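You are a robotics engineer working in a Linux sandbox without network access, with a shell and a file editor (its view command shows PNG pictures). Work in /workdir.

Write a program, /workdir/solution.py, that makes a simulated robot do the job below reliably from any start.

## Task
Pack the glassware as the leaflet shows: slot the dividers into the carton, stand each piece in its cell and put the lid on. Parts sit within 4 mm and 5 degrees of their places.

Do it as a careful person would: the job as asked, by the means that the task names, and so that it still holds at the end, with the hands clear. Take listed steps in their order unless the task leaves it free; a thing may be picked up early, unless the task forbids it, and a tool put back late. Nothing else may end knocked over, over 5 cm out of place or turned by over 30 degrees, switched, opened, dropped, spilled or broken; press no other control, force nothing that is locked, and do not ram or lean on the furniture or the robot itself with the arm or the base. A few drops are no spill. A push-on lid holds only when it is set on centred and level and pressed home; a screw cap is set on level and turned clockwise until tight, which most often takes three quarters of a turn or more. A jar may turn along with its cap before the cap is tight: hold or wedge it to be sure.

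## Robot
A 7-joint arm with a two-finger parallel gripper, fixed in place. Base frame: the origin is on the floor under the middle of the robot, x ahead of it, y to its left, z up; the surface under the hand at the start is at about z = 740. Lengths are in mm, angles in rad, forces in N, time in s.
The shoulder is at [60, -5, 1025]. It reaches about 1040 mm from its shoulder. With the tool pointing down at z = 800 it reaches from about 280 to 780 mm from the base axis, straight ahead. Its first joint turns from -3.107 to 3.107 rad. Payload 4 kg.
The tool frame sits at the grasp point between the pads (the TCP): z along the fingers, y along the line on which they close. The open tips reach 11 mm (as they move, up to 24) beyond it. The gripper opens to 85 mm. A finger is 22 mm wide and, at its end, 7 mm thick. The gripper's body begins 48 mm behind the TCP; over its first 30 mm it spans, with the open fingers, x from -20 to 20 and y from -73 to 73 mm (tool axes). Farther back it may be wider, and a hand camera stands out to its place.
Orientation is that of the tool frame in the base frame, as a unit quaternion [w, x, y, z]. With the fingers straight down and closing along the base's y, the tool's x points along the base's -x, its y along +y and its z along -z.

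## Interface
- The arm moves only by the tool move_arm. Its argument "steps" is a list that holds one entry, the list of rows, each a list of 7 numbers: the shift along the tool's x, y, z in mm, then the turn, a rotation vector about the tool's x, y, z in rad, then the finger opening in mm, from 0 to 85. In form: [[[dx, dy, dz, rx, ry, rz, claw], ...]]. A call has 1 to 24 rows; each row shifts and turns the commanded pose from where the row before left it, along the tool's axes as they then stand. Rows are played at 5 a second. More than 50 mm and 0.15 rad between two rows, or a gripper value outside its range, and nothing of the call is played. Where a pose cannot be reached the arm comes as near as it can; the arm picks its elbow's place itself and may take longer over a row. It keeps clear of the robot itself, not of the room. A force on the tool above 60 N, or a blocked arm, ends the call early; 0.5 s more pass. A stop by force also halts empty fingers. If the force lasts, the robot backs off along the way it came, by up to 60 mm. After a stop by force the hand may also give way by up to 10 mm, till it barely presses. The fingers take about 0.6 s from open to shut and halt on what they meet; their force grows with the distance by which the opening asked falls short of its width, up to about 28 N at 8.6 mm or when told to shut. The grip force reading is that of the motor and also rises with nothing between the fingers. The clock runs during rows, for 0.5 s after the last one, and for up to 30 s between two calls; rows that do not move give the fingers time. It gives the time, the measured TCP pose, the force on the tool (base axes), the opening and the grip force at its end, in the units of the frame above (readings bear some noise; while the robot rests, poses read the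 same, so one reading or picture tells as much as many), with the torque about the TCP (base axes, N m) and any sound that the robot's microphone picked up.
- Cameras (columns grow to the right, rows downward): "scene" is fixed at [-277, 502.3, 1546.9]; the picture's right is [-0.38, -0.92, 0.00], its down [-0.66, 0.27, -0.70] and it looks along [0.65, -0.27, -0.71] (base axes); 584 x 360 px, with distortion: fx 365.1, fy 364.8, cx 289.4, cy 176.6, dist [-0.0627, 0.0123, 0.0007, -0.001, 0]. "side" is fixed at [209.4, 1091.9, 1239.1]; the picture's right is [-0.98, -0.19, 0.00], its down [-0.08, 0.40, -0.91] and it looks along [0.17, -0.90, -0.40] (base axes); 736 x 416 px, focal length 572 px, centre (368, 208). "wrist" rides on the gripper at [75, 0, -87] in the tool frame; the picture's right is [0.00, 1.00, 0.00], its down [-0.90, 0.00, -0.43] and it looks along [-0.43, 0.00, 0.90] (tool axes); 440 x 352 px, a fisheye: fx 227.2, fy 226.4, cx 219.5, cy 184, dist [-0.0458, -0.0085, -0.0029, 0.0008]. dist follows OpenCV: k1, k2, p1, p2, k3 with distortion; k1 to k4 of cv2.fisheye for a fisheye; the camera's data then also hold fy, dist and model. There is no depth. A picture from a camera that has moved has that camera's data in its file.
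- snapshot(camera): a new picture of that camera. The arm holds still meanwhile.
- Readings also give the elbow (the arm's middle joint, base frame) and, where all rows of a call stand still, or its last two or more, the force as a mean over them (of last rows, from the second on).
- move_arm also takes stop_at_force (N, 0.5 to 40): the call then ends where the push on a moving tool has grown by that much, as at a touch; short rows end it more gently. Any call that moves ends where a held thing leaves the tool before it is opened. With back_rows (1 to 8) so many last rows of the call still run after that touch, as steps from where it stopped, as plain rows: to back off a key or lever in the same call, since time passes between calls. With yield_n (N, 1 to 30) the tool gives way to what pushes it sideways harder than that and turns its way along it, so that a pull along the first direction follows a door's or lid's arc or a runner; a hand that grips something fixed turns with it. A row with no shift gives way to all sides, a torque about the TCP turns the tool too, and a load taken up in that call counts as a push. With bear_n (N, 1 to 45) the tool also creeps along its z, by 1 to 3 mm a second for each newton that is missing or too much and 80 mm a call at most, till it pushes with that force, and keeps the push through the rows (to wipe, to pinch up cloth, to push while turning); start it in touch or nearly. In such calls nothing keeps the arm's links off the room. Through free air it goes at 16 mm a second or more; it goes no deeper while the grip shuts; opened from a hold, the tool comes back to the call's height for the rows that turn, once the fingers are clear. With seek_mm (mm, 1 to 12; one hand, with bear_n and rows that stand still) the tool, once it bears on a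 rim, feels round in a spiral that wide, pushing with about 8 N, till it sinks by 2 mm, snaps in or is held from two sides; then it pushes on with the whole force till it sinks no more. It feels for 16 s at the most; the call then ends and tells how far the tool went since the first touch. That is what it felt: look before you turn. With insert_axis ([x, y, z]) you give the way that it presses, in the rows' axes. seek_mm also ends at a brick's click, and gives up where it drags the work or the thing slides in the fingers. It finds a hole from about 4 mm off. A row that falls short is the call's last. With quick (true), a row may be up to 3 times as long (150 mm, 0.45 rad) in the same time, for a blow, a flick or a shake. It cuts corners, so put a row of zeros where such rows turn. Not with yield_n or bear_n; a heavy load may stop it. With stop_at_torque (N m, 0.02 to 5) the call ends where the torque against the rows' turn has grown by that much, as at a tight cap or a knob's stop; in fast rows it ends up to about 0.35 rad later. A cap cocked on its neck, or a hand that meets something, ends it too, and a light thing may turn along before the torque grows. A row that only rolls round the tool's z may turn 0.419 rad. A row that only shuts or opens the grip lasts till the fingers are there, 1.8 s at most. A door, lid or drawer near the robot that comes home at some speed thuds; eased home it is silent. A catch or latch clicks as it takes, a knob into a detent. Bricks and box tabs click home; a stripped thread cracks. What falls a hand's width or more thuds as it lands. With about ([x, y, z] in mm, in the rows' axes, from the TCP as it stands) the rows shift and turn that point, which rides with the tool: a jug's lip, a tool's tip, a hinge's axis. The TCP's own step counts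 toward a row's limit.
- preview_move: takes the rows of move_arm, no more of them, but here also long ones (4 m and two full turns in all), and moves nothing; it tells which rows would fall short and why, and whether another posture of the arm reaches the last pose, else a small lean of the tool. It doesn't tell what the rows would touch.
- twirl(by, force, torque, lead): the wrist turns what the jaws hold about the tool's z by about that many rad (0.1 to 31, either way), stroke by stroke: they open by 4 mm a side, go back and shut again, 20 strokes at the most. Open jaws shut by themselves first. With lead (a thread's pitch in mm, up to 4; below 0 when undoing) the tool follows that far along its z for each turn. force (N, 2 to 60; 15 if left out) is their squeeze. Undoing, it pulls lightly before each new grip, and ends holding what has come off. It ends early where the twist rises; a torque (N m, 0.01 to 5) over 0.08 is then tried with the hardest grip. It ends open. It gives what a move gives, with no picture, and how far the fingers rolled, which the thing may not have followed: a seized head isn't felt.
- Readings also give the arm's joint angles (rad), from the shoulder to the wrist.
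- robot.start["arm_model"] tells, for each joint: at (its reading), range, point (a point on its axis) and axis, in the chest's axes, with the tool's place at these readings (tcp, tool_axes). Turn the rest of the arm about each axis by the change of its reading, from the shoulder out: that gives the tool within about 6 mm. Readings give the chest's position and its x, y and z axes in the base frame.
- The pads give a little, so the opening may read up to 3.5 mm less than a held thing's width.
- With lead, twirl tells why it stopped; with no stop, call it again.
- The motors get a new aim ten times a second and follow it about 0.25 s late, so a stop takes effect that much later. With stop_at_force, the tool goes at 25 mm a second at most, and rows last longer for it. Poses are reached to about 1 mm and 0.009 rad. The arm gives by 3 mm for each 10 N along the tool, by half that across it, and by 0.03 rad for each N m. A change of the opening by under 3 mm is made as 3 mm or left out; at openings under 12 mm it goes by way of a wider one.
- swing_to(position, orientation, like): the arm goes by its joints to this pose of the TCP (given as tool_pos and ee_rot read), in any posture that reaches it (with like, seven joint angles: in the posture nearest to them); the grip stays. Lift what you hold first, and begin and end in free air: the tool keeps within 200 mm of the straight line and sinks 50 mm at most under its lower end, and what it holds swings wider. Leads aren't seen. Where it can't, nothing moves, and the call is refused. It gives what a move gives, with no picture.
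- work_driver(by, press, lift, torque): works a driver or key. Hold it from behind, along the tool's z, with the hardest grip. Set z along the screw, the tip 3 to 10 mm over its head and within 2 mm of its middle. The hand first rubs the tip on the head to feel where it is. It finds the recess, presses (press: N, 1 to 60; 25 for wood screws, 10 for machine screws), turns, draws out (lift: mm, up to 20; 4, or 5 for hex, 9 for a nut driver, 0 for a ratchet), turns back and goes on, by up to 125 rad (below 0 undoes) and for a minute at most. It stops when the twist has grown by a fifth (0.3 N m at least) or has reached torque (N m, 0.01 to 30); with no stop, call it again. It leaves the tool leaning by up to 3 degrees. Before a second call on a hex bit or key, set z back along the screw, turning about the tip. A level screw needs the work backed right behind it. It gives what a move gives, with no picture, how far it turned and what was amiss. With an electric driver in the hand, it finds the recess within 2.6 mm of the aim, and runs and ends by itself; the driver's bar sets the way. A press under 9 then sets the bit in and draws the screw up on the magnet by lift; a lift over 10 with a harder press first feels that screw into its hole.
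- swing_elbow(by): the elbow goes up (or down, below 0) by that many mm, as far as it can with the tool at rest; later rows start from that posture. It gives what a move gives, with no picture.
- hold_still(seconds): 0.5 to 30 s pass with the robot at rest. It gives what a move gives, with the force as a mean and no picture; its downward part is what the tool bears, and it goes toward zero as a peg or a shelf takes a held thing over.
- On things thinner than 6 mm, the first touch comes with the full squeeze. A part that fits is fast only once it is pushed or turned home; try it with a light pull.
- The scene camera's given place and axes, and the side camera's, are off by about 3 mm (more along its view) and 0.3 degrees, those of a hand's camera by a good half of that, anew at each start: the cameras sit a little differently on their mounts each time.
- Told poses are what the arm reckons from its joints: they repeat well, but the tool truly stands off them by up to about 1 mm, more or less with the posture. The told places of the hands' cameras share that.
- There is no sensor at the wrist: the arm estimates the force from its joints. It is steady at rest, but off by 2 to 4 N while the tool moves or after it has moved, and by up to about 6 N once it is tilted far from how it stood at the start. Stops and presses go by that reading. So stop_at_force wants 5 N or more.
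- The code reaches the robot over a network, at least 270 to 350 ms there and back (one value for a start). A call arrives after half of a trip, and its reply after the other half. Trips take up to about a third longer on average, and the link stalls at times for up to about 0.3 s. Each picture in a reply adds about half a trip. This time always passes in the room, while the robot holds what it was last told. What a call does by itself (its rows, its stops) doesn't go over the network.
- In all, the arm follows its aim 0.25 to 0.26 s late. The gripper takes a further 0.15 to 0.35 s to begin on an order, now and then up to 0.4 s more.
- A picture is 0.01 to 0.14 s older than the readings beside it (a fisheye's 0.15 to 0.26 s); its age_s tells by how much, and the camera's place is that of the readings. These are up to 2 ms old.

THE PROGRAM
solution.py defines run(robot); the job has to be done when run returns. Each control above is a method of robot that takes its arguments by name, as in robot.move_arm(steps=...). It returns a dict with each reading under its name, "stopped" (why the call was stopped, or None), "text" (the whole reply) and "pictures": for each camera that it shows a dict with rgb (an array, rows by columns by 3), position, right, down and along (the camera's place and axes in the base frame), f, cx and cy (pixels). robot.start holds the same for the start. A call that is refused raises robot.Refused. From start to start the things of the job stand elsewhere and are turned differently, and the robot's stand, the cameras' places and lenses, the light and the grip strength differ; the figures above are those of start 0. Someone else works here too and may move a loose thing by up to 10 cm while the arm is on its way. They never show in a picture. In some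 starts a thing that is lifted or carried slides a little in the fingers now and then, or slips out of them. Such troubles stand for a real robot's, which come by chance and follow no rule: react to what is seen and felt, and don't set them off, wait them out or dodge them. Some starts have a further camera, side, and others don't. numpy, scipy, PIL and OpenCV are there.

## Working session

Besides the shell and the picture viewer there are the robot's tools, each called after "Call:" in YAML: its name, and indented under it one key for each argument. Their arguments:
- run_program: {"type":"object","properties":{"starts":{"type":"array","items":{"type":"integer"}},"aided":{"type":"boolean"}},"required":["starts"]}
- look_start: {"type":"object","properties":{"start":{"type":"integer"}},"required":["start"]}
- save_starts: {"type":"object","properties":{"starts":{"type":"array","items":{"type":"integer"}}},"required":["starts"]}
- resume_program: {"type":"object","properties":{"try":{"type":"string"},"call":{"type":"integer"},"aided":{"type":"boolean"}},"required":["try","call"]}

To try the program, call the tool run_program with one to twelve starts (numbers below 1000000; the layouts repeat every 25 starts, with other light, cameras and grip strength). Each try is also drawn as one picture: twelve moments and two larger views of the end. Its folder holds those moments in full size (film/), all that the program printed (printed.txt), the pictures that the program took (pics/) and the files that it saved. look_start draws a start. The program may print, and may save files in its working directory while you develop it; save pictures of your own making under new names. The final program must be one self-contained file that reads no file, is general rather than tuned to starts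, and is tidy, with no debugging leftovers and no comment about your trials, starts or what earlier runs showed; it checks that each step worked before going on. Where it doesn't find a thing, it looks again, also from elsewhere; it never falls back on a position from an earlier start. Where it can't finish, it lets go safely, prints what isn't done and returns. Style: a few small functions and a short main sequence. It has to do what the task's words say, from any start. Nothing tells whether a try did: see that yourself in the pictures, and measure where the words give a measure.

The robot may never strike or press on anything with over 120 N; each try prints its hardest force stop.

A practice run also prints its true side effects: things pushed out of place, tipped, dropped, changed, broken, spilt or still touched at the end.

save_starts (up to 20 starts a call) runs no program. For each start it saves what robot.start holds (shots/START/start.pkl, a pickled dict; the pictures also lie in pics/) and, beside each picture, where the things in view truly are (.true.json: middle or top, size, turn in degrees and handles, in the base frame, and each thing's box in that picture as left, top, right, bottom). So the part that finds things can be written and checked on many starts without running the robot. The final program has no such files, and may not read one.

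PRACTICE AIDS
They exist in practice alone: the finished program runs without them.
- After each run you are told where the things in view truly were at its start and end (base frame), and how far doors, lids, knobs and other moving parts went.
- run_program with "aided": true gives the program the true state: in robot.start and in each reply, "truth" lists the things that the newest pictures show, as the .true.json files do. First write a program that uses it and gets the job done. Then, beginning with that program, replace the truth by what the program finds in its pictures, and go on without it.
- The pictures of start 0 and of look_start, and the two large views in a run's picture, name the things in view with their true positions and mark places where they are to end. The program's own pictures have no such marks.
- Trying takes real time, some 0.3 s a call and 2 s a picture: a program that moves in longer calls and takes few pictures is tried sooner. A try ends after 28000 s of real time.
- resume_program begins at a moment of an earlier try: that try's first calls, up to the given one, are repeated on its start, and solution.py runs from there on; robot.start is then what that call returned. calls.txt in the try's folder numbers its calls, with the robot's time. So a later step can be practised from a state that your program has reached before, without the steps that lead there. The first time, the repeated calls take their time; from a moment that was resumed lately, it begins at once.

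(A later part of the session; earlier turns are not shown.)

View /workdir/v/a.png

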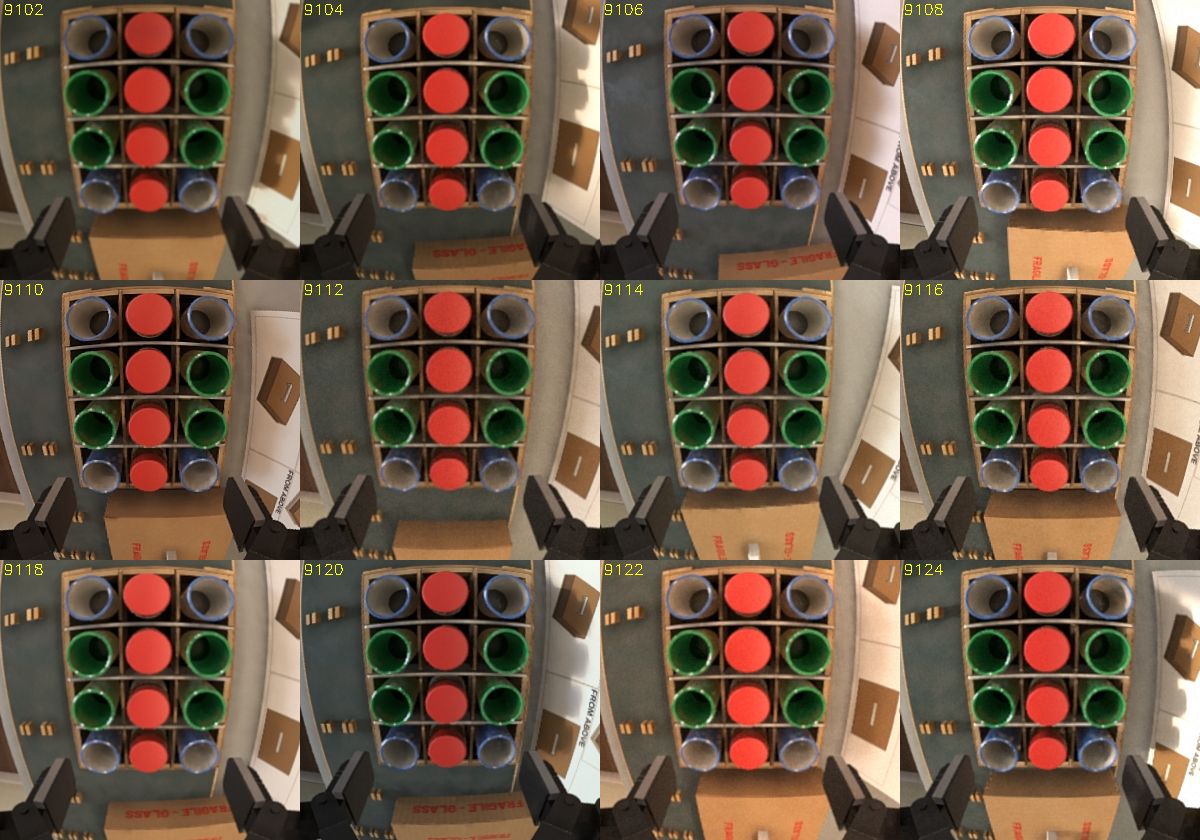

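View /workdir/v/b.png

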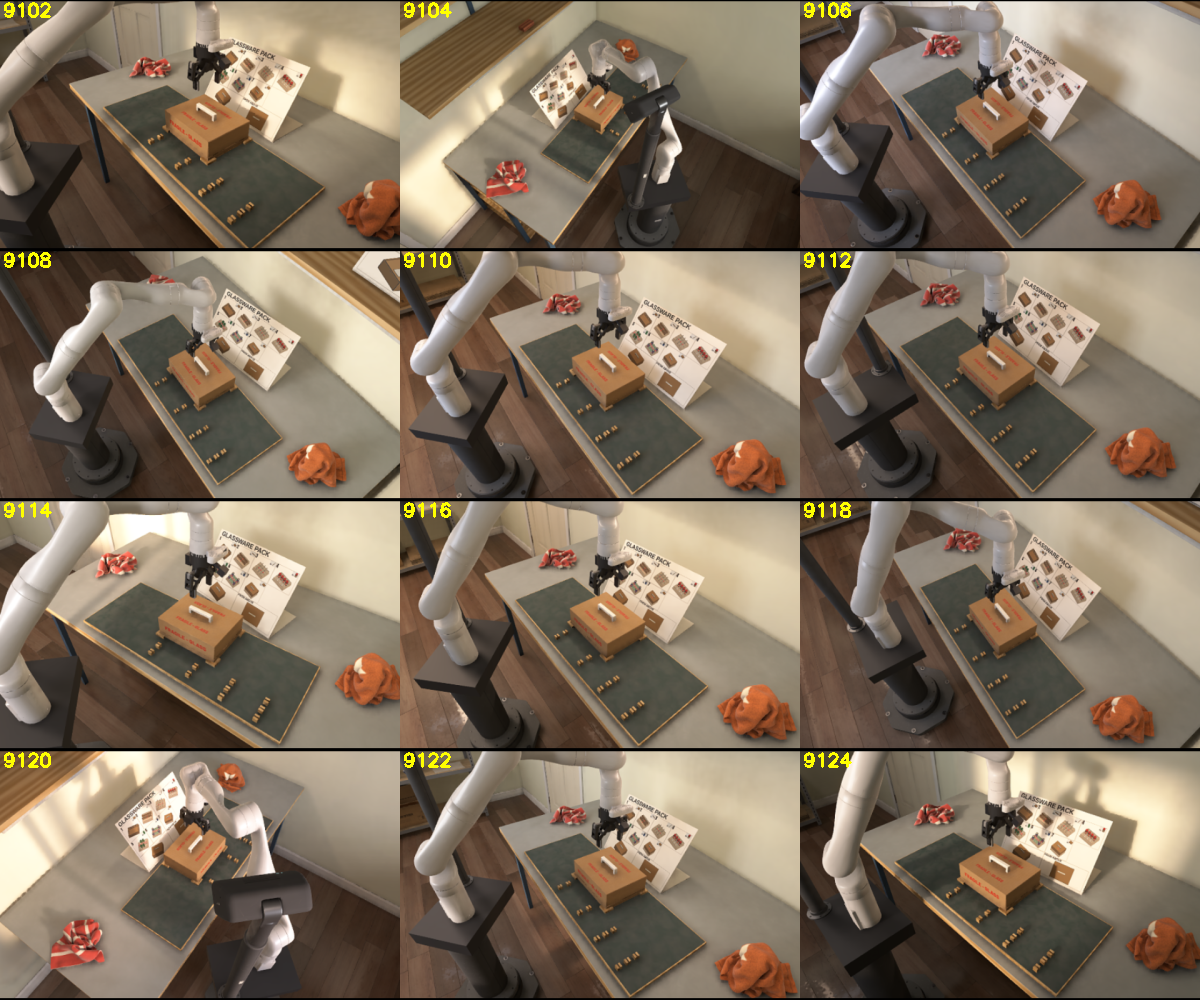

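```bash
cd /workdir; cat runs/03[34]_start9*/printed.txt | grep Trouble | sed -E 's/^Trouble with [^:]*: //; s/stopped in row [0-9]+: //; s/the (jar|glass|beaker|lid) is not where/X is not where/' | sort | uniq -c; echo tries with trouble: $(grep -l Trouble runs/03[34]_start9*/printed.txt | wc -l); echo tries with slips: $(grep -l 'left the tool' runs/03[34]_start9*/printed.txt | wc -l)
python3 - <<'E'
import ast,re
s=open('/workdir/solution.py').read(); t=ast.parse(s)
names=set()
for n in ast.walk(t):
    if isinstance(n,(ast.FunctionDef,ast.ClassDef)): names.add(n.name)
for n in t.body:
    if isinstance(n,ast.Assign):
        for x in ast.walk(n.targets[0]):
            if isinstance(x,ast.Name): names.add(x.id)
    if isinstance(n,(ast.Import,ast.ImportFrom)):
        names|={a.asname or a.name for a in n.names}
print('used once only:',[n for n in names if len(re.findall(r'\b'+n+r'\b',s))<2])
print('file/truth use:',re.findall(r'\bopen\(|truth|pickle|imread|imwrite|np\.load|np\.save',s))
E
tail -5 solution.py
```

```text
      9 X is not where it was seen.
      1 a move ended early (it fell short).
     10 a move ended early (the held thing left the tool; the commanded pose is now the measured one).
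      5 the divider is not down in its grooves.
      3 the jar does not go down.
tries with trouble: 14
tries with slips: 6
used once only: ['run']
file/truth use: []
    for done, step in enumerate(steps):
        if not attempt(bench, *step):
            print("Not done:", ", ".join(name for name, *_ in steps[done:]))
            return
    print("The glassware is packed and the lid is on.")
```

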